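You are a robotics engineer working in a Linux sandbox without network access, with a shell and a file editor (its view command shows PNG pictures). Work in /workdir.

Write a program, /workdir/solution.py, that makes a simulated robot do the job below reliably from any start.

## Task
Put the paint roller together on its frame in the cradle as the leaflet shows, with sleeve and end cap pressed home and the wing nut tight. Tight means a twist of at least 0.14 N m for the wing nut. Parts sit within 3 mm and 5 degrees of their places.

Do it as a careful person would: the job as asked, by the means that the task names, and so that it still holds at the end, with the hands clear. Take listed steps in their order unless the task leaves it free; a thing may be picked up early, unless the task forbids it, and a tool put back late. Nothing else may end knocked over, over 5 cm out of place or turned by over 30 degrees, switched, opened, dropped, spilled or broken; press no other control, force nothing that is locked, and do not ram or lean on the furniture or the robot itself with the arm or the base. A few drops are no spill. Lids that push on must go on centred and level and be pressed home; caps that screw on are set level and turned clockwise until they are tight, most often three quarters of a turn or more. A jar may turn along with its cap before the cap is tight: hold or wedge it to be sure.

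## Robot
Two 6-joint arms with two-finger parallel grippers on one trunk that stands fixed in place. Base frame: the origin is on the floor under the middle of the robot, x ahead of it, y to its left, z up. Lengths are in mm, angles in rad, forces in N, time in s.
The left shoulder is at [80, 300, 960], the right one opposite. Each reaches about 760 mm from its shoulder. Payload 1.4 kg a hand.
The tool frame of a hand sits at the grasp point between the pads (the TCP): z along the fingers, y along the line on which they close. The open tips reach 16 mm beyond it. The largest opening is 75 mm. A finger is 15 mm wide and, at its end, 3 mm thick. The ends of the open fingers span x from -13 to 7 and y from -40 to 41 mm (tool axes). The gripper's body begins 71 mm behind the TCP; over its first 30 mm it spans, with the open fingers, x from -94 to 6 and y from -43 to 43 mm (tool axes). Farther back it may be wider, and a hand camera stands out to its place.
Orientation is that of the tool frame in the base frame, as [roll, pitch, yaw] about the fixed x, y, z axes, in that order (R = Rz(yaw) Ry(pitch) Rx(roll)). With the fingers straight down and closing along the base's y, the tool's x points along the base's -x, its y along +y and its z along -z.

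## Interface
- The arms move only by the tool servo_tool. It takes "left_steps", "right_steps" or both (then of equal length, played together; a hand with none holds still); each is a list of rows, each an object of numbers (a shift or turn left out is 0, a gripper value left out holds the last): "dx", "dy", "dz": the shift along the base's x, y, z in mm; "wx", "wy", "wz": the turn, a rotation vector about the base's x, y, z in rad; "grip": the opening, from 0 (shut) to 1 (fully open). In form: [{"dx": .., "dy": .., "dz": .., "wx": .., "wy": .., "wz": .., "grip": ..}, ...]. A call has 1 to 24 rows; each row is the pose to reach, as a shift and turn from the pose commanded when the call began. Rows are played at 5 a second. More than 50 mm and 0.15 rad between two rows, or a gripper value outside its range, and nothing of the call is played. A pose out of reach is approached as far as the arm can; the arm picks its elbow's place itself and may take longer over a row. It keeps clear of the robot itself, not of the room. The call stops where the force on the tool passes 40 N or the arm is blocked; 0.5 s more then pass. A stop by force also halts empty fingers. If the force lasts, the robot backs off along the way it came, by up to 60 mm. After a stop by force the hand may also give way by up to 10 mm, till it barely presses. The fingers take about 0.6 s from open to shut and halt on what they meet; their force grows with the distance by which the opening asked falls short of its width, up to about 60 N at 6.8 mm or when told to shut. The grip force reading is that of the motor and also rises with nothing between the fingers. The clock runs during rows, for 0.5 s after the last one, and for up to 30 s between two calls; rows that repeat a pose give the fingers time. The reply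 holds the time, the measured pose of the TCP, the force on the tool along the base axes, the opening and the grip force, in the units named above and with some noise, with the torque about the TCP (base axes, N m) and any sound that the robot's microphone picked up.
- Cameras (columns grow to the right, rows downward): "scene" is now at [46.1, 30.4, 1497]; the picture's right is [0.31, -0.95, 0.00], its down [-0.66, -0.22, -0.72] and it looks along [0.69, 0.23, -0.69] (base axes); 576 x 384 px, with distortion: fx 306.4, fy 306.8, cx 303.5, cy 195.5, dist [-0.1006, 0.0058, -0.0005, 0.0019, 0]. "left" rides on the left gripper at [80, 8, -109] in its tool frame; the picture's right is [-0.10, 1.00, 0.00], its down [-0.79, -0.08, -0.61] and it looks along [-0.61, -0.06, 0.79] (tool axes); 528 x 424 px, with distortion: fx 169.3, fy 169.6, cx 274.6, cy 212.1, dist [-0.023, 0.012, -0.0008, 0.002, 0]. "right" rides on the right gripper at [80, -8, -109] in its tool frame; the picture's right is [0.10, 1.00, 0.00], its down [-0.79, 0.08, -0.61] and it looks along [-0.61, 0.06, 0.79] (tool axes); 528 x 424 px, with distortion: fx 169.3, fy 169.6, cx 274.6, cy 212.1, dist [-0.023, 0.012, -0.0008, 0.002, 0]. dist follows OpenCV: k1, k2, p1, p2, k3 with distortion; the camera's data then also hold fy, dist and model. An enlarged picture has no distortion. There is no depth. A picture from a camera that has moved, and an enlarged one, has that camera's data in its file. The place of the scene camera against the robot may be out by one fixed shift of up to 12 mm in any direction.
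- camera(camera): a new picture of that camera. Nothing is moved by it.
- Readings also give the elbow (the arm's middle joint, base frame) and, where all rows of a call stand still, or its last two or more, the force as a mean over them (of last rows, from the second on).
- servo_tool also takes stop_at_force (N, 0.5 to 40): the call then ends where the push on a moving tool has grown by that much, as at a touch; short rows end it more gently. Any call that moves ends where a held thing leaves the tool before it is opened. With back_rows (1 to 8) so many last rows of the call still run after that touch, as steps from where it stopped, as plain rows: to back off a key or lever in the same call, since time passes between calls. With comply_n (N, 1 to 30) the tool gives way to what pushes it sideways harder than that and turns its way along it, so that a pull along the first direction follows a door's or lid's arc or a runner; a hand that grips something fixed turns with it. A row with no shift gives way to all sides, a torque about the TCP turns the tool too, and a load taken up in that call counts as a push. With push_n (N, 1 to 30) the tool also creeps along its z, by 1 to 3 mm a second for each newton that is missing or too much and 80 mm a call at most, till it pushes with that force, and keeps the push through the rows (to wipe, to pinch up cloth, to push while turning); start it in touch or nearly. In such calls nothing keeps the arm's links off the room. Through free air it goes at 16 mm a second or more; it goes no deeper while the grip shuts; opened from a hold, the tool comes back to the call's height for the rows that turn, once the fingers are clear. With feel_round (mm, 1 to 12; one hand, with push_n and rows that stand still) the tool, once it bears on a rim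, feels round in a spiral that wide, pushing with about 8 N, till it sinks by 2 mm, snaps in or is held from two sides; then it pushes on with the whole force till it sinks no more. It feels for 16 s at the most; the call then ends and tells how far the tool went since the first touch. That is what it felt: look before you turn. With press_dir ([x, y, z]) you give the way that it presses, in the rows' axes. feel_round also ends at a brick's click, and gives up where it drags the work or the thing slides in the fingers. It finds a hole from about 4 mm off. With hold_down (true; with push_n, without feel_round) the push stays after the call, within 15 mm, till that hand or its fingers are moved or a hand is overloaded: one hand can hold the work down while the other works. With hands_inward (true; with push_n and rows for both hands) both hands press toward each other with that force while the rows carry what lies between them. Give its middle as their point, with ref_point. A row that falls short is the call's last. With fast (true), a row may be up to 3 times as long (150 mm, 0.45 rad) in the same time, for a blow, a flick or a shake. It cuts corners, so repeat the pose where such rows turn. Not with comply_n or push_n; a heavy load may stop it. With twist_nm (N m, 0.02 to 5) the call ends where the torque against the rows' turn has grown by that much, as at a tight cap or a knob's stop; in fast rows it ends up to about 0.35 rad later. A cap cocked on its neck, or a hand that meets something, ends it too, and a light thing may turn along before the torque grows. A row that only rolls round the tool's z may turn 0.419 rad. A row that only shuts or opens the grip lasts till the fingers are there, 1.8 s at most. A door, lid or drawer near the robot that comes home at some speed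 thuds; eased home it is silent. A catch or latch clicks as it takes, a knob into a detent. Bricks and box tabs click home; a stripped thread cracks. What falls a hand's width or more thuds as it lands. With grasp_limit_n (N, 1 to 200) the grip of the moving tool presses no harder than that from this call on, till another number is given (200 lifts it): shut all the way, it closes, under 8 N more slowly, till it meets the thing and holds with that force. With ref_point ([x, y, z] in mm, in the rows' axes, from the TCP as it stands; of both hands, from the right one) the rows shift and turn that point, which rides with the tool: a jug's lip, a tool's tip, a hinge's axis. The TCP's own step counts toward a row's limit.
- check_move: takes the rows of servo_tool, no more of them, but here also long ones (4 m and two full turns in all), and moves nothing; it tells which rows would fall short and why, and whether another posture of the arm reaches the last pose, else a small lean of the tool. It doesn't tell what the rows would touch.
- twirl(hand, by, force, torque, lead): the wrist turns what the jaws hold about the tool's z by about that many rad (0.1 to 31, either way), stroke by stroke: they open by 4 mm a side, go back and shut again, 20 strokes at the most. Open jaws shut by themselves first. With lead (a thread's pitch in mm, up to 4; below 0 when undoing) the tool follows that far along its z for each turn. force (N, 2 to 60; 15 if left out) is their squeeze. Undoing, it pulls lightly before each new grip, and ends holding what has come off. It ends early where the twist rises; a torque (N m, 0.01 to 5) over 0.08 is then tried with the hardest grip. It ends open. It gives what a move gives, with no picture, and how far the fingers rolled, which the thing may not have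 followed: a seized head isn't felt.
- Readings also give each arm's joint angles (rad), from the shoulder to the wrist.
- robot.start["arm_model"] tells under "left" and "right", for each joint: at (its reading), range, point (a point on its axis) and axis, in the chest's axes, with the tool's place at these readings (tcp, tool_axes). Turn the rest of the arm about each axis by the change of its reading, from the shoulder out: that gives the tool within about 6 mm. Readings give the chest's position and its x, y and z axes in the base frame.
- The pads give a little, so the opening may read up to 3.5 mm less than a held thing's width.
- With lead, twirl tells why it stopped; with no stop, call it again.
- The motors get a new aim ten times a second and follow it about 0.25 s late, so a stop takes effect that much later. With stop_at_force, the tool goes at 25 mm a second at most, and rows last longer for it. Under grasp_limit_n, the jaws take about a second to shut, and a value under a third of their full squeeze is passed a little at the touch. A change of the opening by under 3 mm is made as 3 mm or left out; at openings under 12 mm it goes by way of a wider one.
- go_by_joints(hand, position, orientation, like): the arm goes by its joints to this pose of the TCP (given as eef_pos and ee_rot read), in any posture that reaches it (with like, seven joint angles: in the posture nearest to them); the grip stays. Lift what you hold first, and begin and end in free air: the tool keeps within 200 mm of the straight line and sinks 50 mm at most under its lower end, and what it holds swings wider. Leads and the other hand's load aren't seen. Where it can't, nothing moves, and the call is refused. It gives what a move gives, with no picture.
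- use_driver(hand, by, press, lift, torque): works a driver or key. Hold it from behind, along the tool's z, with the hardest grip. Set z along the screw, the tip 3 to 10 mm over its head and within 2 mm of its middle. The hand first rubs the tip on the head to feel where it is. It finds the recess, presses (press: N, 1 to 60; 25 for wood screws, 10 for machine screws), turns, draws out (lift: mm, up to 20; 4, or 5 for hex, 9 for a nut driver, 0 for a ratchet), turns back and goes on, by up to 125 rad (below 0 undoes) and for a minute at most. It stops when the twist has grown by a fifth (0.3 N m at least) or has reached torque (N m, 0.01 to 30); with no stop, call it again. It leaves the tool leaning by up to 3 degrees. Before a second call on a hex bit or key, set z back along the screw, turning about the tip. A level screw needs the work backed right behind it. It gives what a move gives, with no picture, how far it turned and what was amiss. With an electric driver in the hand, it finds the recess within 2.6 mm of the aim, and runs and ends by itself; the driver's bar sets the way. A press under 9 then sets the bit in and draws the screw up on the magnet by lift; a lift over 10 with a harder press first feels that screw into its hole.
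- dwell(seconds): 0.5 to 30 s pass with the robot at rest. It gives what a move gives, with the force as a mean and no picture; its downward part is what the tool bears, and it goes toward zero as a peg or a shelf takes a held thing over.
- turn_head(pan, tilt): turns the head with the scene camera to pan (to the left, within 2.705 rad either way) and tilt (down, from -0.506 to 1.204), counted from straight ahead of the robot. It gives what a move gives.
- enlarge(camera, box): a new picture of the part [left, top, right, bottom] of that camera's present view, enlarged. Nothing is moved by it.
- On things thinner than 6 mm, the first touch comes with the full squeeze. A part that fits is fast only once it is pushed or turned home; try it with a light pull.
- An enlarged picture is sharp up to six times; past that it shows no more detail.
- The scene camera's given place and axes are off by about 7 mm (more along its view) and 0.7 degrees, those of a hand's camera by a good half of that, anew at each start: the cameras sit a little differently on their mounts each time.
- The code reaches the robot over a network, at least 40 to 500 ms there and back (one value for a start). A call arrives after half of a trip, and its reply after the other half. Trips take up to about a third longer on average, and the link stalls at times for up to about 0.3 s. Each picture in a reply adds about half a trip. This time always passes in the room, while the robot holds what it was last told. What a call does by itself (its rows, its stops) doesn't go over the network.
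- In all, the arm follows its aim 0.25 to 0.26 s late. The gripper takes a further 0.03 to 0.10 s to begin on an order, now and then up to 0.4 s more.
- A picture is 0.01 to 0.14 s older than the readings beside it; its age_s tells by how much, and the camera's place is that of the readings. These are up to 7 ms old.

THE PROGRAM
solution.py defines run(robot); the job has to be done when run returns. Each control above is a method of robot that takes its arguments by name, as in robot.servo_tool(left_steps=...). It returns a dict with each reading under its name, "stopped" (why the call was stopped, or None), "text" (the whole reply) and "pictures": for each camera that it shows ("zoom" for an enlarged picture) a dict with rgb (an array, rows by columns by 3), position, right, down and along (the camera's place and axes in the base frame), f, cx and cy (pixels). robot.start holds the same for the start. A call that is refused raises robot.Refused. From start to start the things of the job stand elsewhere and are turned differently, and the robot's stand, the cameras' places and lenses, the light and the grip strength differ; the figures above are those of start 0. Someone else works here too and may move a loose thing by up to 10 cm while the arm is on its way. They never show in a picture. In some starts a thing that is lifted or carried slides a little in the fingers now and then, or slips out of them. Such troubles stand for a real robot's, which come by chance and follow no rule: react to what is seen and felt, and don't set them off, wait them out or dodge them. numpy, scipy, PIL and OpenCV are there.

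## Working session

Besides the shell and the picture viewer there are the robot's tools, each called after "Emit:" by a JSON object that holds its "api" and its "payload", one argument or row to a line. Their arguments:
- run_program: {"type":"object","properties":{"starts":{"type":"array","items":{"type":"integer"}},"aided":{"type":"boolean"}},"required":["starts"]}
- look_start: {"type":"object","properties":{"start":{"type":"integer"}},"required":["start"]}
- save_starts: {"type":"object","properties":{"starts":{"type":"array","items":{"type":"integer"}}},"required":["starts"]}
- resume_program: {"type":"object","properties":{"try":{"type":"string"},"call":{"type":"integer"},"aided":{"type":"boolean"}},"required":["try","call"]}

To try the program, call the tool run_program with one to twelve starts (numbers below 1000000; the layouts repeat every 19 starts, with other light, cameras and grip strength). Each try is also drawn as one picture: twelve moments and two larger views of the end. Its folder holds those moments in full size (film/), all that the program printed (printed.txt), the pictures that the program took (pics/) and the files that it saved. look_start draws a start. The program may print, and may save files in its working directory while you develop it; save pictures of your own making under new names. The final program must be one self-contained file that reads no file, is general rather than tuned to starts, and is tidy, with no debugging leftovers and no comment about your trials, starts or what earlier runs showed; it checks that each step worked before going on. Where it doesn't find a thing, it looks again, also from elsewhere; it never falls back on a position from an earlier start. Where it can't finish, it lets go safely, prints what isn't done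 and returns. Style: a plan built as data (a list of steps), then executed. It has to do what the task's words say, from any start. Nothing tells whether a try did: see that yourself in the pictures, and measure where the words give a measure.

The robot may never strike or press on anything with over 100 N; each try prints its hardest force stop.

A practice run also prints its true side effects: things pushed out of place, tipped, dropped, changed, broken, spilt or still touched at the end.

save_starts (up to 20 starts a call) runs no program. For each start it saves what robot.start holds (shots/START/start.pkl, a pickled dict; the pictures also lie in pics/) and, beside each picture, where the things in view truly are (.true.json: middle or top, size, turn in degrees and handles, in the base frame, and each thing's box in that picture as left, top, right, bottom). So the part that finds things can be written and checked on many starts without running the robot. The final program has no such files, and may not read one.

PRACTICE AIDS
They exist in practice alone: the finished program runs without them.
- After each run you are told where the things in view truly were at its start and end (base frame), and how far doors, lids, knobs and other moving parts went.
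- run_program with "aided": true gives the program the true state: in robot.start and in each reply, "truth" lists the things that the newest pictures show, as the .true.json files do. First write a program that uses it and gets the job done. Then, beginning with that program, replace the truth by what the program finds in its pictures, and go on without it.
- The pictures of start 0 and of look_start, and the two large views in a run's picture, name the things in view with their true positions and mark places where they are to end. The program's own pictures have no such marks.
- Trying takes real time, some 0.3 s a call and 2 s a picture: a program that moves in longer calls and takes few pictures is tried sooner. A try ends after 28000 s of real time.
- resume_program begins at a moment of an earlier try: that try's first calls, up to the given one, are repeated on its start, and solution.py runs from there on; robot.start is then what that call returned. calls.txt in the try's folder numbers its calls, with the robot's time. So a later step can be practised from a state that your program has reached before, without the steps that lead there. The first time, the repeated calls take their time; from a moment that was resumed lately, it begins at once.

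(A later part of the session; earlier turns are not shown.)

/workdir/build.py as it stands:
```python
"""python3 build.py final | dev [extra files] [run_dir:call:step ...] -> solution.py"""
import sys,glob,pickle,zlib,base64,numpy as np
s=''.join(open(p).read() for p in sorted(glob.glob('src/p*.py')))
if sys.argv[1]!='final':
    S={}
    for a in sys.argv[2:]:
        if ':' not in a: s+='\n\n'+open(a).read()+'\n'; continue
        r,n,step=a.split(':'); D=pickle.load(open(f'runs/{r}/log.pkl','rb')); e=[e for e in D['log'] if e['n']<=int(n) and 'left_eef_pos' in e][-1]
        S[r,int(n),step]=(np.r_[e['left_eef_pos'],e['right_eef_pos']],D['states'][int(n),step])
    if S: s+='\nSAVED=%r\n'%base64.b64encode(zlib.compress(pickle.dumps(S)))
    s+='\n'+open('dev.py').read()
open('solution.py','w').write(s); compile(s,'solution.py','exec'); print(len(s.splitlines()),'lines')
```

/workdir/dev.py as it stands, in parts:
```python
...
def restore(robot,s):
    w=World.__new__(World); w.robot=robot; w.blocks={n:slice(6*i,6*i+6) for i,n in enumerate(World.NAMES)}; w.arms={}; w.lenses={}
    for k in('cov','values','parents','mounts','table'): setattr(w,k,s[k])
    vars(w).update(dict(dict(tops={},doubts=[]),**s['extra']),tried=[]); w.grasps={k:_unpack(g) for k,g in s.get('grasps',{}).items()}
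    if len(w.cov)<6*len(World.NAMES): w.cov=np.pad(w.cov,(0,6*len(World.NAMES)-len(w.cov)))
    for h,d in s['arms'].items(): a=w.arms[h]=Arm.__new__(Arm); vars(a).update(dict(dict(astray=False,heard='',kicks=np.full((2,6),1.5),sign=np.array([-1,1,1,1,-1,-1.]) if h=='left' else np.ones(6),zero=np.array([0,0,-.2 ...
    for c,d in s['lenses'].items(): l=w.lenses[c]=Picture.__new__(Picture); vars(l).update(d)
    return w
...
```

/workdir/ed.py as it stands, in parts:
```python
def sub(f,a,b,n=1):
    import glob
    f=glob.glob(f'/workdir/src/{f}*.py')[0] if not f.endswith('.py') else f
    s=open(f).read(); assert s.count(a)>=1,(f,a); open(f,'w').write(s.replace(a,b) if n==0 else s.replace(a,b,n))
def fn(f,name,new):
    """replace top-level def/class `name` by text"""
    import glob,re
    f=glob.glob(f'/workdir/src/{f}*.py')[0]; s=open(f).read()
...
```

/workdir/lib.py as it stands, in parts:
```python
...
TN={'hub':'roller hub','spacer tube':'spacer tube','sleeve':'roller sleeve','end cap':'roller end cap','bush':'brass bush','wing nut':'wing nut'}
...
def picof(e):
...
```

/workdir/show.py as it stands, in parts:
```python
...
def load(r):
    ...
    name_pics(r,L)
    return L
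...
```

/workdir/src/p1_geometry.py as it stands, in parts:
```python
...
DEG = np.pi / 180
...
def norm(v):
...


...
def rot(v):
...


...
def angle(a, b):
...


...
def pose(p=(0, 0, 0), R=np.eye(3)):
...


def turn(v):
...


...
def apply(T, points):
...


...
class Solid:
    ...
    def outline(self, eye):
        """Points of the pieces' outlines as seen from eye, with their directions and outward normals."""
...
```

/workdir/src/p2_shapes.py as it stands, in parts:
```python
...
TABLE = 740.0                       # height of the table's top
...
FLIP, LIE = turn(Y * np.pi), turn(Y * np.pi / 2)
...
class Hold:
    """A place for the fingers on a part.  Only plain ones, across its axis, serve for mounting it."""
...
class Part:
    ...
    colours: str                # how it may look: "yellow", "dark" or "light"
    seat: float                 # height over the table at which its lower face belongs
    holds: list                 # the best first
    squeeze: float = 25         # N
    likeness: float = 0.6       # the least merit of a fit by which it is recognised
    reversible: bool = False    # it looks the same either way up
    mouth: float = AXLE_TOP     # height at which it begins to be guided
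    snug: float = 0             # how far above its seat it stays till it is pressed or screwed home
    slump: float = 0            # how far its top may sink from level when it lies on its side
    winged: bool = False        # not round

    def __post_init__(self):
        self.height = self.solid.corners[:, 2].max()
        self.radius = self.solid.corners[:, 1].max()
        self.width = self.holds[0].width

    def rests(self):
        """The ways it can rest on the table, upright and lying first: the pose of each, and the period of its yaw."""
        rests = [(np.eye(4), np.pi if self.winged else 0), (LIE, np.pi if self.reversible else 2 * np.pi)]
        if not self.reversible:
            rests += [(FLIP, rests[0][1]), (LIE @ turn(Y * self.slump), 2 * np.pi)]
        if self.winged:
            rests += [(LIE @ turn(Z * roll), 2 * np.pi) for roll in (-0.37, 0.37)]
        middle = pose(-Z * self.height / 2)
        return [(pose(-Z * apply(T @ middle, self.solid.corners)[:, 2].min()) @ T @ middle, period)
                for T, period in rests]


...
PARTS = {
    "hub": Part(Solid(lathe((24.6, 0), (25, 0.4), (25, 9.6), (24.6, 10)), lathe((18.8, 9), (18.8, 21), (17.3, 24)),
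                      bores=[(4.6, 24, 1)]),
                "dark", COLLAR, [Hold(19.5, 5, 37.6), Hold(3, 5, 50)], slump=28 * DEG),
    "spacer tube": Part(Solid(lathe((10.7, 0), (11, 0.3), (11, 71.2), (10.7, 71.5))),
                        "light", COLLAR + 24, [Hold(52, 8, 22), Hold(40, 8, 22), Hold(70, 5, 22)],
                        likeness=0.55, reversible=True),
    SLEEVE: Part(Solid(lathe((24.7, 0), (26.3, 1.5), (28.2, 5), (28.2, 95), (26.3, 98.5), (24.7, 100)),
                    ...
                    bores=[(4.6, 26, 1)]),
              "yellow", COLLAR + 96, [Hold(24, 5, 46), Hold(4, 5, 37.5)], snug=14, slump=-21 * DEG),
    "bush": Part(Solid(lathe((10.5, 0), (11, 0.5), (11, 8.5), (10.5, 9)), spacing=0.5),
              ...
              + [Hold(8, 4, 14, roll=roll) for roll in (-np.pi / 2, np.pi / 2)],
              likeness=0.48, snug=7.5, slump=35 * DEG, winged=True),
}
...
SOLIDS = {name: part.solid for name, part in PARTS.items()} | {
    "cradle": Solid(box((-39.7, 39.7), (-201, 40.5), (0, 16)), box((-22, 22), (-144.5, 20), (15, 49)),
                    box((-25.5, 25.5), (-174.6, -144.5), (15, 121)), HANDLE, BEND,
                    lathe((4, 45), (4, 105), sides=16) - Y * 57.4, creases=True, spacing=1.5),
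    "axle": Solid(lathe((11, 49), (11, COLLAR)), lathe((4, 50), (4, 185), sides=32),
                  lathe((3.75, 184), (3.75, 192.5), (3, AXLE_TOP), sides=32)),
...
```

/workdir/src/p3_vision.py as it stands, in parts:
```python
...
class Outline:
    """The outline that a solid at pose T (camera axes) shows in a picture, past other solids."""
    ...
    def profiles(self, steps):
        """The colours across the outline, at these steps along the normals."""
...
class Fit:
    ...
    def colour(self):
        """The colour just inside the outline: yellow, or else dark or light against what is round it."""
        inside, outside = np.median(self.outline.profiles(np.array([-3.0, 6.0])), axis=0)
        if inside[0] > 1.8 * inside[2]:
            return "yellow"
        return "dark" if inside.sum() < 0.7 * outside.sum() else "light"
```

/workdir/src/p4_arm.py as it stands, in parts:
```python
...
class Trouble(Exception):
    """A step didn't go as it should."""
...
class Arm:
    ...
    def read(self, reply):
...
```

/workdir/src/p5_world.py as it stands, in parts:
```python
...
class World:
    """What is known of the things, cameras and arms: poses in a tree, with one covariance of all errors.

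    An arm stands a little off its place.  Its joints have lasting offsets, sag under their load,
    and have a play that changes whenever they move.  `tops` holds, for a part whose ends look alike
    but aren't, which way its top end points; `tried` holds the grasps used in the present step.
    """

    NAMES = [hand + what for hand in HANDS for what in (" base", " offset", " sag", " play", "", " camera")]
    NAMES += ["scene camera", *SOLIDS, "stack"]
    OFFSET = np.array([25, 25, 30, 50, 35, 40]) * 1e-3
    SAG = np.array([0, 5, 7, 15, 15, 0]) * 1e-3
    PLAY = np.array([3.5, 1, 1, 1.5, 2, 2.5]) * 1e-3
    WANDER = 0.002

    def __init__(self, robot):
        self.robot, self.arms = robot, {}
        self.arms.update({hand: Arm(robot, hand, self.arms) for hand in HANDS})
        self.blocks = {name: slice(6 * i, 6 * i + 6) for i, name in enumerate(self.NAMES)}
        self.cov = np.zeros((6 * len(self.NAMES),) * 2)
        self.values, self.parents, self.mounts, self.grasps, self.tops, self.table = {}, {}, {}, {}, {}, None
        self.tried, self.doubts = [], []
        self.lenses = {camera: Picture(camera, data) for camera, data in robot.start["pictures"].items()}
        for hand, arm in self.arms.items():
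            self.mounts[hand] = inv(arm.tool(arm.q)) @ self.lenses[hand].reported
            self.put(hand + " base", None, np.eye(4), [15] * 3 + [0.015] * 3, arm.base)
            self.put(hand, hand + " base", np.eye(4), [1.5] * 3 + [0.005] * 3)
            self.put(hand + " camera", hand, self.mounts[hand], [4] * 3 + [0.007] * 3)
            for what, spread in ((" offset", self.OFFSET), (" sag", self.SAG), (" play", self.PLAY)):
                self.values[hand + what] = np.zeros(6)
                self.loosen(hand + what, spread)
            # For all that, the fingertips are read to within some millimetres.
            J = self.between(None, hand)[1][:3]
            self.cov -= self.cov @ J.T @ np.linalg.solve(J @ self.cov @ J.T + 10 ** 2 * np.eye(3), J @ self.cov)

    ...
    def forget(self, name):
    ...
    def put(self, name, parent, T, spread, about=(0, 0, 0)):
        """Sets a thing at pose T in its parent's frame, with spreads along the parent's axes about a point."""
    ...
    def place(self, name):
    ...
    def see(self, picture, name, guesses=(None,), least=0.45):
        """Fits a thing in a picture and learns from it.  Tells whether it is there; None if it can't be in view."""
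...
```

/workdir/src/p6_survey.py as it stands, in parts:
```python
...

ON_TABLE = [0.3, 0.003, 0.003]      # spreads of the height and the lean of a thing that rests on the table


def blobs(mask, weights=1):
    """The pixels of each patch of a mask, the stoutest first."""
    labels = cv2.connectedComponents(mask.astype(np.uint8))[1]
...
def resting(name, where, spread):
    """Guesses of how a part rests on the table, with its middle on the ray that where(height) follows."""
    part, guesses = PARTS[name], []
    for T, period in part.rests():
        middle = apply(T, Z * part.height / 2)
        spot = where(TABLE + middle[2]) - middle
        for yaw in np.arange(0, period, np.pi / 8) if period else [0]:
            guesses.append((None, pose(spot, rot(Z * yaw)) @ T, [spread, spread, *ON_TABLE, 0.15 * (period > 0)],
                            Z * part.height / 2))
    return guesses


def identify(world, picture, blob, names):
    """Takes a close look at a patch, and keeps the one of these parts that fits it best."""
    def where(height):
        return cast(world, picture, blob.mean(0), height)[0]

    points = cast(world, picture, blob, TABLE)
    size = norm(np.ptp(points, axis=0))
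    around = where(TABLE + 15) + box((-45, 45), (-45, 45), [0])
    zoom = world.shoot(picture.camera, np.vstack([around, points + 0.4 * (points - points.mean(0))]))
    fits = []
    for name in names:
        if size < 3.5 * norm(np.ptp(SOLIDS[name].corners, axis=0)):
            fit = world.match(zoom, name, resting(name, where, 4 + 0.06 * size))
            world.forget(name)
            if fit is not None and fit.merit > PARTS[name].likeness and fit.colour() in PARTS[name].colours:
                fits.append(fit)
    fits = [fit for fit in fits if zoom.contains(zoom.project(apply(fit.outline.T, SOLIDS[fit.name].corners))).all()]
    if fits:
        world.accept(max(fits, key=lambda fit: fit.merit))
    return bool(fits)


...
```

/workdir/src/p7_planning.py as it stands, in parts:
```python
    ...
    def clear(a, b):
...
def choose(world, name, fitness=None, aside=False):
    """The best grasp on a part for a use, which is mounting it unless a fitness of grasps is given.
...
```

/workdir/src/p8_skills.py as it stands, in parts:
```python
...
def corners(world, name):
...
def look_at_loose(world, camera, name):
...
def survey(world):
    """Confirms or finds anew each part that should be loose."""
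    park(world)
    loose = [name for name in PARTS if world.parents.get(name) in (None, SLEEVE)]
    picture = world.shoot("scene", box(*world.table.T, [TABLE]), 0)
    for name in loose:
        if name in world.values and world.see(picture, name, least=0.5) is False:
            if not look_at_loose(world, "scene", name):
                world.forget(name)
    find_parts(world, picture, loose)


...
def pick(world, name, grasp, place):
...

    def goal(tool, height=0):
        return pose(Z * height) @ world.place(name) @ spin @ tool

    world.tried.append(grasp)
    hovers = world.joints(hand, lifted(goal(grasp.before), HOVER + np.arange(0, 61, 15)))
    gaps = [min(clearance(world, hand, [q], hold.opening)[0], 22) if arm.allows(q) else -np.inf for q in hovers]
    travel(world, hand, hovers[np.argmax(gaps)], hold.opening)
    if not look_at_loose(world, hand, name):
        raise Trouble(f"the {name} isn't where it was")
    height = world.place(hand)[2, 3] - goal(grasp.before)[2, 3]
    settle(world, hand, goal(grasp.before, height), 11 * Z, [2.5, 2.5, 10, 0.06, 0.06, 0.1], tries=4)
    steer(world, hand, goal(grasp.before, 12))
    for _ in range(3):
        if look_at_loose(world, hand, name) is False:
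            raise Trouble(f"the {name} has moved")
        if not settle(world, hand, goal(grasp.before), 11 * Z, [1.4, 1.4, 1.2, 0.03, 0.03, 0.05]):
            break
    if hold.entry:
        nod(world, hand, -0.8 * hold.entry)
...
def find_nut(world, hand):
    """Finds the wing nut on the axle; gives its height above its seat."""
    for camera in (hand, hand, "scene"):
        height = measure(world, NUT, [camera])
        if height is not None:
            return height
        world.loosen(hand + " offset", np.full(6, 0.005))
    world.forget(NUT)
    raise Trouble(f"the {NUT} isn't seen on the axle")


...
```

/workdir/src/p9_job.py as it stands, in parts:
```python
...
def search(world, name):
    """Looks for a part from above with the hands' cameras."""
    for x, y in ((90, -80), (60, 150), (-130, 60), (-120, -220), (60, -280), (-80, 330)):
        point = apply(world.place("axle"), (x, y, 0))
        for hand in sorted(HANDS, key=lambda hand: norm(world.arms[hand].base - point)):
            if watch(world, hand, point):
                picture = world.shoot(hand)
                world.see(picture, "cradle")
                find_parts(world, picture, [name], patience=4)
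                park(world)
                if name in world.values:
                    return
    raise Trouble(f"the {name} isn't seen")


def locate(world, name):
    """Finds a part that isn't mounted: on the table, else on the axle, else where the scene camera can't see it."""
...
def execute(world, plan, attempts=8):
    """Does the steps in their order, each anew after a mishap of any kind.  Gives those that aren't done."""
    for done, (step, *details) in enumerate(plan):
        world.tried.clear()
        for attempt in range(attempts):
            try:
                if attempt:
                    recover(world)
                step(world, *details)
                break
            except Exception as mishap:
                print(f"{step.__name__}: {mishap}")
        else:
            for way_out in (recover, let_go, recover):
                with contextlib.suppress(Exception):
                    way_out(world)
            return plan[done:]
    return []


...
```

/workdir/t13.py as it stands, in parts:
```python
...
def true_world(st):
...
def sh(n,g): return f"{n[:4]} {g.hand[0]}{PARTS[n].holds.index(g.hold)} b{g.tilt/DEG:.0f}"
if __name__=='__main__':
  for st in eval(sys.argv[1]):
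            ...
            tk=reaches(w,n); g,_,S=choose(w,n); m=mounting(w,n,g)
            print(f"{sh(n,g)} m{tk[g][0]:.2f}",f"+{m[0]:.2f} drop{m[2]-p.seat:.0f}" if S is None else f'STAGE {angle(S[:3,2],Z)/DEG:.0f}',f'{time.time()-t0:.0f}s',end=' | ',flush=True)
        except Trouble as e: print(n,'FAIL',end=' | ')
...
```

```bash
cd /workdir; cat > e1.py <<'E'
from ed import *
sub('p2',"    slump: float = 0            # how far its top may sink from level when it lies on its side\n","    slumps: tuple = (0,)        # how far its top may sink from level when it lies on its side, the steadiest first\n")
sub('p2',"""        rests = [(np.eye(4), np.pi if self.winged else 0), (LIE, np.pi if self.reversible else 2 * np.pi)]
        if not self.reversible:
            rests += [(FLIP, rests[0][1]), (LIE @ turn(Y * self.slump), 2 * np.pi)]
""","""        rests = [(np.eye(4), np.pi if self.winged else 0)]
        rests += [(LIE @ turn(Y * slump), np.pi if self.reversible else 2 * np.pi) for slump in self.slumps]
        if not self.reversible:
            rests += [(FLIP, rests[0][1])]
""")
sub('p2',"slump=28 * DEG),","slumps=(29 * DEG, 0)),")
sub('p2',"""[Hold(24, 5, 46), Hold(4, 5, 37.5)], snug=14, slump=-21 * DEG),""","""[Hold(24, 5, 46), Hold(4, 5, 37.5)], likeness=0.55, snug=14, slumps=(0, -16 * DEG)),""")
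sub('p2',"slump=35 * DEG, winged","slumps=(0, 35 * DEG), winged")
sub('p2',"likeness=0.55, reversible=True),","likeness=0.64, reversible=True),")
sub('p6',"""

ON_TABLE = [0.3, 0.003, 0.003]      # spreads of the height and the lean of a thing that rests on the table

""","\n")
sub('p6',"""        spot = where(TABLE + middle[2]) - middle
        for yaw in np.arange(0, period, np.pi / 8) if period else [0]:
            guesses.append((None, pose(spot, rot(Z * yaw)) @ T, [spread, spread, *ON_TABLE, 0.15 * (period > 0)],
                            Z * part.height / 2))
""","""        spot = where(TABLE + middle[2]) - middle
        slant = 0.003 if abs(T[2, 2]) > 0.99 or abs(T[2, 2]) < 0.01 else 0.04
        spreads = [spread, spread, 0.3, slant, slant, 0.15 * (period > 0)]
        for yaw in np.arange(0, period, np.pi / 8) if period else [0]:
            guesses.append((None, pose(spot, rot(Z * yaw)) @ T, spreads, Z * part.height / 2))
""")
sub('p6','''def identify(world, picture, blob, names):''','''def refuted(world, name, point):
    """Whether a hand's camera has looked for a part at a point in vain."""
    return any(name == sought and norm((point - place)[:2]) < 50 for sought, place in world.blanks)


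def identify(world, picture, blob, names):''')
sub('p6',"""            if fit is not None and fit.merit > PARTS[name].likeness and fit.colour() in PARTS[name].colours:
""","""            least = world.likeness[name] + 0.15 * refuted(world, name, where(TABLE + 15))
            if fit is not None and fit.merit > least and fit.colour() in PARTS[name].colours:
""")
sub('p5',"""        self.tried, self.doubts = [], []
""","""        self.tried, self.blanks, self.doubts = [], [], []
        self.likeness = {name: part.likeness for name, part in PARTS.items()}
""")
sub('p5',"""but aren't, which way its top end points; `tried` holds the grasps used in the present step.
""","""but aren't, which way its top end points.  `tried` holds the grasps used in the present step, and
    `blanks` the places at which a part has just been missed from close by.
""")
sub('p8',"""    if not look_at_loose(world, hand, name):
        raise Trouble(f"the {name} isn't where it was")
""","""    if not look_at_loose(world, hand, name):
        world.blanks.append((name, corners(world, name).mean(0)))
        raise Trouble(f"the {name} isn't where it was")
""")
sub('p8',"""    for name in loose:
        if name in world.values and world.see(picture, name, least=0.5) is False:
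            if not look_at_loose(world, "scene", name):
                world.forget(name)
""","""    for name in loose:
        if name in world.values and (refuted(world, name, corners(world, name).mean(0)) or
                                     world.see(picture, name, least=0.5) is False and
                                     not look_at_loose(world, "scene", name)):
            world.forget(name)
""")
sub('p9',"""    raise Trouble(f"the {name} isn't seen")


def locate""","""    world.blanks.clear()
    world.likeness[name] = max(world.likeness[name] - 0.06, 0.4)
    raise Trouble(f"the {name} isn't seen")


def locate""")
sub('dev.py',"dict(tops={},doubts=[])","dict(tops={},doubts=[],blanks=[],likeness={n:p.likeness for n,p in PARTS.items()})")
E
python3 e1.py; sed -n 1,8p src/p6*; grep -n ON_TABLE -r src *.py | head
```

```text
# --------------------------------------------------------------------------------------- survey

def blobs(mask, weights=1):
    """The pixels of each patch of a mask, the stoutest first."""
    labels = cv2.connectedComponents(mask.astype(np.uint8))[1]
    depth = weights * cv2.distanceTransform(mask.astype(np.uint8), cv2.DIST_L2, 3)
e1.py:17:ON_TABLE = [0.3, 0.003, 0.003]      # spreads of the height and the lean of a thing that rests on the table
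e1.py:22:            guesses.append((None, pose(spot, rot(Z * yaw)) @ T, [spread, spread, *ON_TABLE, 0.15 * (period > 0)],
solution.py:958:ON_TABLE = [0.3, 0.003, 0.003]      # spreads of the height and the lean of a thing that rests on the table
solution.py:1062:            guesses.append((None, pose(spot, rot(Z * yaw)) @ T, [spread, spread, *ON_TABLE, 0.15 * (period > 0)],
t11.py:18:        g=[(None,pose(np.r_[(t['centre']+sh)[:2]-(rot(Z*y)@mid)[:2],740],rot(Z*y))@T,[4,4,*ON_TABLE,.03],Z*PARTS[name].height/2) for y in (yaw,)]
t42.py:11:    lib.ON_TABLE[:]=ot
```

```bash
cd /workdir; cat > e1.py <<'E'
from ed import *
fn('p6','refuted','''
def refuted(world, name, point):
    """Whether the hands' cameras have more than once looked for a part at a point in vain."""
    return sum(name == sought and norm((point - place)[:2]) < 50 for sought, place in world.blanks) > 1
''')
sub('p8',"""    for name in loose:
        if name in world.values and (refuted(world, name, corners(world, name).mean(0)) or
                                     world.see(picture, name, least=0.5) is False and
                                     not look_at_loose(world, "scene", name)):
            world.forget(name)
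""","""    for name in filter(world.values.__contains__, loose):
        gone = world.see(picture, name, least=0.5) is False and not look_at_loose(world, "scene", name)
        if gone or refuted(world, name, corners(world, name).mean(0)):
            world.forget(name)
""")
sub('p8',"""    for name in filter(world.values.__contains__, loose):
""","""    for name in [name for name in loose if name in world.values]:
""")
sub('p9',"""        world.tried.clear()
""","""        world.tried, world.blanks = [], []
""")
sub('p5',"""`tried` holds the grasps used in the present step, and
    `blanks` the places at which a part has just been missed from close by.
""","""For the present step, `tried` holds the grasps used,
    and `blanks` the places at which a part was missed from close by.
""")
E
python3 e1.py
cat > t48.py <<'E'
exec(open('t13.py').read().split("if __name__")[0])
for st in (5,11,2):
  for n in ('hub','end cap','wing nut'):
    for k,(T,per) in enumerate(PARTS[n].rests()):
      for yaw in ((0,) if not per else (0,100,200,290)):
        w=true_world(st)
        for m in list(PARTS)[:list(PARTS).index(n)]: w.put(m,'axle',pose(Z*PARTS[m].seat),np.zeros(6))
        P=pose((470,60,740),rot(Z*yaw*DEG))@T; w.put(n,None,P,np.zeros(6)); out=[f'{angle(P[:3,2],Z)/DEG:.0f}']; t0=time.time()
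        for m in list(PARTS)[list(PARTS).index(n)+1:]:
            if norm((w.place(m)-P)[:2,3])<90: w.forget(m)
        try:
            for i in range(4):
                g,pl,S=choose(w,n); out.append(sh(n,g))
                if S is None: out.append('OK'); break
                out.append(f'{angle(S[:3,2],Z)/DEG:.0f}'); w.put(n,None,S,np.zeros(6))
        except Trouble as e: out.append(str(e))
        print(st,n,k,yaw,*out,f'{time.time()-t0:.0f}s',flush=True)
  break
E
timeout 550 python3 t48.py
```

```text
5 hub 0 0 0 hub r0 b48 OK 1s
5 hub 1 0 119 hub l1 b120 119 hub l0 b80 OK 13s
5 hub 1 100 119 hub l1 b-80 119 hub l0 b80 OK 13s
5 hub 1 200 119 hub l1 b-80 119 hub l0 b80 OK 12s
5 hub 1 290 119 hub l1 b104 119 hub l0 b80 OK 12s
5 hub 2 0 90 hub l1 b104 119 hub l0 b80 OK 12s
5 hub 2 100 90 hub l0 b-40 0 hub r0 b48 OK 2s
5 hub 2 200 90 hub l0 b-40 0 hub r0 b48 OK 1s
5 hub 2 290 90 hub r0 b68 OK 1s
5 hub 3 0 180 hub l1 b-132 119 hub l0 b80 OK 10s
5 end cap 0 0 0 end  r0 b48 OK 1s
5 end cap 1 0 90 end  l0 b96 OK 0s
5 end cap 1 100 90 end  r0 b92 OK 0s
5 end cap 1 200 90 end  l0 b-40 0 end  r0 b48 OK 1s
5 end cap 1 290 90 end  l0 b100 OK 1s
5 end cap 2 0 74 end  l0 b80 OK 0s
5 end cap 2 100 74 end  r0 b92 OK 0s
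5 end cap 2 200 74 end  l0 b-24 0 end  r0 b48 OK 1s
5 end cap 2 290 74 end  l0 b84 OK 1s
5 end cap 3 0 180 end  r1 b140 90 end  l0 b88 OK 2s
5 wing nut 0 0 0 wing r0 b44 OK 1s
5 wing nut 0 100 0 wing r0 b44 OK 0s
5 wing nut 0 200 0 wing r0 b44 OK 0s
5 wing nut 0 290 0 wing r0 b44 OK 0s
5 wing nut 1 0 90 wing l0 b96 OK 1s
5 wing nut 1 100 90 wing l0 b-92 90 wing l0 b88 OK 3s
5 wing nut 1 200 90 wing l0 b-92 90 wing l0 b88 OK 3s
5 wing nut 1 290 90 wing l0 b92 OK 1s
5 wing nut 2 0 125 wing l1 b128 90 wing l0 b96 OK 13s
5 wing nut 2 100 125 wing l2 b-108 90 wing l0 b88 OK 12s
5 wing nut 2 200 125 wing r2 b-104 90 wing r0 b76 OK 12s
5 wing nut 2 290 125 wing l1 b128 90 wing l0 b96 OK 13s
5 wing nut 3 0 180 wing l1 b-132 90 wing l0 b88 OK 12s
5 wing nut 3 100 180 wing l1 b-132 90 wing l0 b88 OK 12s
5 wing nut 3 200 180 wing l1 b-132 90 wing l0 b88 OK 13s
5 wing nut 3 290 180 wing l1 b-132 90 wing l0 b88 OK 12s
5 wing nut 4 0 90 wing l4 b76 90 wing l0 b-92 90 wing l0 b88 OK 14s
5 wing nut 4 100 90 wing l4 b80 90 wing l0 b88 OK 11s
5 wing nut 4 200 90 wing l3 b116 90 wing l0 b88 OK 12s
5 wing nut 4 290 90 wing l3 b112 90 wing l0 b88 OK 13s
5 wing nut 5 0 90 wing l4 b108 90 wing l0 b88 OK 11s
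5 wing nut 5 100 90 wing l4 b-64 90 wing l0 b88 OK 11s
5 wing nut 5 200 90 wing l3 b80 90 wing l0 b88 OK 12s
5 wing nut 5 290 90 wing l3 b76 90 wing l0 b88 OK 12s
```

```bash
cd /workdir; cat > x20.py <<'E'
def resumed(w,*a):
    execute(w,[(mount,*a)])
E
python3 build.py dev x20.py 049_start62:148:mount
```

```text
2268 lines
```

Emit:
{"api": "resume_program", "payload": {
  "try": "049_start62",
  "call": 148,
  "aided": true
}}

```text
start 62: the program ran to its end; ended at 632 s after 179 calls; force stops 0; side effects: none; picture: runs/050_start62/film.png
truly, at the start (base frame, mm): roller hub middle [542.0, 243.0, 752.0], turned -74.0 degrees; spacer tube middle [555.0, 123.0, 776.0], turned -132.0 degrees; brass bush middle [493.0, -376.0, 744.0], turned 124.0 degrees; roller sleeve middle [690.0, -32.0, 768.0], turned 166.0 degrees; roller end cap middle [478.0, -168.0, 753.0], turned -143.0 degrees; wing nut middle [508.0, -291.0, 749.0], turned 107.0 degrees; roller frame middle [610.0, -157.0, 846.0], turned -90.0 degrees; paint stirring stick middle [498.0, -740.0, 912.0], turned -93.0 degrees
truly, at the end (base frame, mm): roller hub middle [610.0, -55.0, 805.0], turned 89.0 degrees; spacer tube middle [555.0, 123.0, 776.0], turned -132.0 degrees; brass bush middle [493.0, -376.0, 744.0], turned 124.0 degrees; roller sleeve middle [690.0, -32.0, 768.0], turned 166.0 degrees; roller end cap middle [478.0, -168.0, 753.0], turned -143.0 degrees; wing nut middle [508.0, -291.0, 749.0], turned 107.0 degrees; roller frame middle [610.0, -157.0, 846.0], turned -90.0 degrees; paint roller leaflet middle [849.0, -14.0, 873.0], turned -88.0 degrees
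mount: stopped in row 12 (left hand): the held thing left the tool; the commanded pose is now the measured one
calls 179 pics 82 clock 630.6 real 300
```

```bash
cd /workdir; cat runs/050_start62/notes.txt | cut -c1-160; python3 build.py dev
```

```text
[148 t0] > mount (hub)
[148 t0] > survey ()
[149 t0]   unseen hub scene
[150 t0]   unseen hub scene
[150 t0]   unseen hub scene
[151 t0]     choose = (l/3/-136,T[ 423. -117.  764.],T[448. 193. 767.])
[151 t0] > pick (hub,l/3/-136,T[ 423. -117.  764.])
[166 t330]    held [-0.48  0.01  0.02  0.2  -0.1  -0.36] w 46.80
[166 t330] > set_down (hub,T[448. 193. 767.])
[175 t347] > survey ()
[188 t351]   unseen hub scene
[188 t351] > search (hub)
[229 t464]     choose = (l/19.5/76,T[451. 192. 766.],None)
[229 t464] > pick (hub,l/19.5/76,T[451. 192. 766.])
[243 t486]    held [ 0.02 -0.12 -0.74 -0.44  1.81 -0.25] w 35.90
[243 t486] > thread (hub)
[244 t491] STOP stopped in row 12 (left hand): the held thing left the tool; the commanded pose is now the measured one
[244 t491] TROUBLE stopped in row 12 (left hand): the held thing left the tool; the commanded pose is now the measured one
[244 t491] > recover ()
[247 t499] > mount (hub)
[247 t499] > survey ()
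[249 t499]     choose = (l/3/140,T[516. -23. 764.],T[437. 175. 767.])
[249 t499] > pick (hub,l/3/140,T[516. -23. 764.])
[268 t538]    held [ 0.78  0.03 -0.25  0.01 -0.42 -0.58] w 47.20
[268 t538] > set_down (hub,T[437. 175. 767.])
[278 t560] > survey ()
[281 t564]     choose = (l/19.5/88,T[427. 178. 766.],None)
[281 t564] > pick (hub,l/19.5/88,T[427. 178. 766.])
[298 t590]    held [-0.7   0.15  0.73  0.4   2.61  0.29] w 35.90
[298 t590] > thread (hub)
[306 t604]    at [  0.95   1.08 221.28] lean [-0.15  1.75] w 35.90
[309 t608]    at [  0.35   0.29 205.2 ] lean [0.23 0.35] w 35.90
[315 t614]    at [ -0.88  -1.08 196.4 ] lean [ 0.91 -0.05] w 35.90
[319 t618]    at [  0.4    0.23 197.34] lean [ 0.59 -0.06] w 35.90
[322 t621]    at [ -0.05   0.46 176.22] lean [ 2.23 -1.03] w 35.90
[323 t627]     thread = (left,right)
[323 t627] > leave (hub)
[327 t631]     measure = -0.36
2261 lines
```

```bash
cd /workdir; ls runs/050_start62/pics | head -30; python3 - <<'E'
from lib import *
L=load('runs/050_start62')
for e in L:
    if e['pictures'] and 175<=e['n']<=229: print(e['n'],e['tag'],e['args']['camera'],e.get('file'),[(f['name'],round(f['merit'],2)) for f in e['fits']])
E
```

```text
183_zoom.json
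183_zoom.png
184_zoom.json
184_zoom.png
185_zoom.json
185_zoom.png
187_zoom.json
187_zoom.png
191_zoom.json
191_zoom.png
196_zoom.json
196_zoom.png
198_zoom.json
198_zoom.png
201_zoom.json
201_zoom.png
205_zoom.json
205_zoom.png
206_zoom.json
206_zoom.png
213_zoom.json
213_zoom.png
214_zoom.json
214_zoom.png
215_zoom.json
215_zoom.png
216_zoom.json
216_zoom.png
218_zoom.json
218_zoom.png
177 survey  scene runs/050_start62/pics/216_zoom.png [('spacer tube', np.float64(0.62)), ('sleeve', np.float64(0.85)), ('end cap', np.float64(0.85)), ('bush', np.float64(0.93)), ('wing nut', np.float64(0.67))]
178 survey  scene runs/050_start62/pics/218_zoom.png [('hub', np.float64(0.75))]
179 survey  scene runs/050_start62/pics/219_zoom.png [('hub', np.float64(0.49))]
180 survey  scene runs/050_start62/pics/220_zoom.png [('hub', np.float64(0.1))]
181 survey  scene runs/050_start62/pics/221_zoom.png [('hub', np.float64(0.31))]
182 survey  scene runs/050_start62/pics/222_zoom.png [('hub', np.float64(0.37))]
183 survey  scene runs/050_start62/pics/223_zoom.png [('hub', np.float64(0.36))]
184 survey  scene runs/050_start62/pics/224_zoom.png [('hub', np.float64(0.44))]
185 survey  scene runs/050_start62/pics/225_zoom.png [('hub', np.float64(0.3))]
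186 survey  scene runs/050_start62/pics/227_right.png [('hub', np.float64(0.26))]
187 survey  scene runs/050_start62/pics/228_zoom.png [('hub', np.float64(0.26))]
188 mount hub scene runs/050_start62/pics/229_zoom.png [('stack', np.float64(0.9)), ('axle', np.float64(0.9)), ('hub', np.float64(0.31))]
190 search hub right runs/050_start62/pics/230_zoom.png [('cradle', np.float64(0.81))]
191 search hub right runs/050_start62/pics/231_zoom.png [('hub', np.float64(0.14))]
192 search hub right runs/050_start62/pics/235_left.png [('hub', np.float64(0.23))]
193 search hub right runs/050_start62/pics/236_zoom.png [('hub', np.float64(0.26))]
194 search hub right runs/050_start62/pics/237_zoom.png [('hub', np.float64(0.14))]
197 search hub left runs/050_start62/pics/238_zoom.png [('cradle', np.float64(0.82))]
198 search hub left runs/050_start62/pics/239_zoom.png [('hub', np.float64(0.19))]
199 search hub left runs/050_start62/pics/243_left.png [('hub', np.float64(0.35))]
200 search hub left runs/050_start62/pics/244_zoom.png [('hub', np.float64(0.31))]
201 search hub left runs/050_start62/pics/245_zoom.png [('hub', np.float64(0.25))]
204 search hub left runs/050_start62/pics/246_zoom.png [('cradle', np.float64(0.83))]
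205 search hub left runs/050_start62/pics/247_zoom.png [('hub', np.float64(0.29))]
206 search hub left runs/050_start62/pics/252_right.png [('hub', np.float64(0.29))]
207 search hub left runs/050_start62/pics/253_zoom.png [('hub', np.float64(0.17))]
208 search hub left runs/050_start62/pics/254_zoom.png [('hub', np.float64(0.31))]
212 search hub right runs/050_start62/pics/255_zoom.png [('cradle', np.float64(0.84))]
213 search hub right runs/050_start62/pics/256_zoom.png [('hub', np.float64(0.43))]
214 search hub right runs/050_start62/pics/260_left.png [('hub', np.float64(0.26))]
215 search hub right runs/050_start62/pics/261_zoom.png [('hub', np.float64(0.34))]
216 search hub right runs/050_start62/pics/262_zoom.png [('hub', np.float64(0.4))]
220 search hub left runs/050_start62/pics/263_zoom.png [('cradle', np.float64(0.87))]
221 search hub left runs/050_start62/pics/265_zoom.png [('hub', np.float64(0.24))]
222 search hub left runs/050_start62/pics/268_right.png [('hub', np.float64(0.19))]
223 search hub left runs/050_start62/pics/269_zoom.png [('hub', np.float64(0.33))]
224 search hub left runs/050_start62/pics/274_zoom.png [('hub', np.float64(0.14))]
227 search hub right runs/050_start62/pics/277_zoom.png [('cradle', np.float64(0.83))]
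228 search hub right runs/050_start62/pics/282_zoom.png [('hub', np.float64(0.81))]
```

```bash
cd /workdir; cat > t49.py <<'E'
from lib import *
import glob
def one(r):
    out=[]
    L=load(r)
    if '050' in r:
        fs=sorted(glob.glob(r+'/pics/*.png'),key=lambda f:int(f.split('/')[-1].split('_')[0])); E=[e for e in L if e['pictures']]
        fs=[f for f in fs if 'zoom' in f]; E2=[e for e in E if e['name']=='enlarge']
        for e,f in zip(E2[::-1],fs[::-1]): e['file']=f
    tr={}
    for e in L:
        for t in e.get('truth',[]) or []: tr[t['name']]=t
        if e['pictures'] and e['name']=='enlarge' and e['tag'].split()[:1] in (['survey'],['search']):
            P=None
            for f in e['fits']:
                n=f['name']
                if n in ('hub','spacer tube','sleeve') and TN[n] in tr and f['merit']>0.5:
                    P=P or picof(e)
                    if P.camera=='scene' and P.f[0]<700: continue
                    c=apply(P.reported@f['T'],Z*PARTS[n].height/2); d=norm(c-tr[TN[n]]['centre'])
                    o=Outline(P,SOLIDS[n],f['T'],[]); i,ou=np.median(o.profiles(np.array([-3.,6.])),axis=0)
                    out.append((n,bool(d<32),round(float(f['merit']),2),round(float(i.sum()/ou.sum()),2),round(float(i.sum()/np.median(P.smooth.sum(2))),2),round(float(i.mean())),r[5:8]+'_'+r[-2:],e['n'],e['file'][-12:]))
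    return out
R=sum(map(one,sorted(glob.glob('runs/04[789]_*')+glob.glob('runs/050_*'))),[])
for n in ('hub','spacer tube','sleeve'):
    g=[x for x in R if x[0]==n and x[1]]; b=[x for x in R if x[0]==n and not x[1]]
    for k in (3,4,5): print(n,k,np.percentile([x[k] for x in g],[0,5,50,95,100]))
    print(*sorted(g,key=lambda x:-x[3] if n=='hub' else x[3])[:5],sep='\n'); print('false',*sorted(b,key=lambda x:-x[2])[:5],sep='\n')
E
python3 t49.py
```

```text
hub 3 [0.4  0.5  0.58 0.69 0.86]
hub 4 [0.29 0.37 0.41 0.52 0.55]
hub 5 [39.  42.5 59.  82.5 88. ]
('hub', True, 0.82, 0.86, 0.55, 88, '049_62', 401, '450_zoom.png')
('hub', True, 0.85, 0.83, 0.53, 87, '049_62', 564, '619_zoom.png')
('hub', True, 0.63, 0.8, 0.52, 81, '049_62', 75, '096_zoom.png')
('hub', True, 0.75, 0.7, 0.49, 81, '050_62', 178, '214_zoom.png')
('hub', True, 0.66, 0.69, 0.49, 72, '049_62', 88, '111_zoom.png')
false
('hub', False, 0.66, 1.17, 1.69, 193, '048_44', 22, '027_zoom.png')
('hub', False, 0.6, 0.91, 1.12, 132, '049_62', 24, '030_zoom.png')
('hub', False, 0.56, 1.19, 1.58, 165, '048_45', 22, '028_zoom.png')
('hub', False, 0.55, 1.06, 1.62, 180, '048_56', 22, '029_zoom.png')
('hub', False, 0.54, 0.87, 1.09, 106, '047_24', 22, '028_zoom.png')
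spacer tube 3 [1.11 1.13 1.24 1.38 1.41]
spacer tube 4 [0.86 0.88 1.08 1.17 1.22]
spacer tube 5 [103.  107.6 129.  164.2 182. ]
('spacer tube', True, 0.84, 1.11, 1.02, 104, '047_49', 27, '036_zoom.png')
('spacer tube', True, 0.77, 1.11, 0.87, 113, '048_52', 26, '036_zoom.png')
('spacer tube', True, 0.86, 1.13, 1.05, 127, '048_39', 26, '034_zoom.png')
('spacer tube', True, 0.85, 1.13, 1.01, 103, '048_42', 26, '037_zoom.png')
('spacer tube', True, 0.9, 1.16, 1.04, 119, '047_20', 31, '041_zoom.png')
false
('spacer tube', False, 0.6, 1.03, 1.04, 150, '049_71', 28, '036_zoom.png')
('spacer tube', False, 0.58, 1.29, 1.72, 199, '049_58', 22, '029_zoom.png')
('spacer tube', False, 0.56, 1.07, 1.91, 205, '047_38', 24, '030_zoom.png')
('spacer tube', False, 0.54, 1.75, 1.67, 205, '049_59', 24, '031_zoom.png')
('spacer tube', False, 0.53, 1.34, 1.74, 205, '047_20', 28, '036_zoom.png')
sleeve 3 [1.63 1.69 1.88 2.14 2.27]
sleeve 4 [1.19 1.36 1.51 1.62 1.72]
sleeve 5 [116.  145.  182.5 226.5 246. ]
('sleeve', True, 0.84, 1.63, 1.2, 116, '047_24', 22, '028_zoom.png')
('sleeve', True, 0.79, 1.63, 1.19, 133, '048_43', 22, '028_zoom.png')
('sleeve', True, 0.8, 1.66, 1.24, 147, '049_62', 24, '030_zoom.png')
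('sleeve', True, 0.88, 1.68, 1.38, 145, '049_67', 23, '029_zoom.png')
('sleeve', True, 0.84, 1.69, 1.53, 185, '048_57', 253, '289_zoom.png')
false
```

```bash
cd /workdir; cat > e1.py <<'E'
from ed import *
sub('p3','''        """The colour just inside the outline: yellow, or else dark or light against what is round it."""
        inside, outside = np.median(self.outline.profiles(np.array([-3.0, 6.0])), axis=0)
''','''        """The colour just inside the outline: yellow, or else dark or light against the rest of the picture."""
        inside = np.median(self.outline.profiles(np.array([-3.0])), axis=(0, 1))
''')
sub('p3','''inside.sum() < 0.7 * outside.sum() else "light"''','''inside.sum() < 0.68 * np.median(self.outline.picture.smooth.sum(2)) else "light"''')
E
python3 e1.py; python3 build.py dev
```

```text
2261 lines
```

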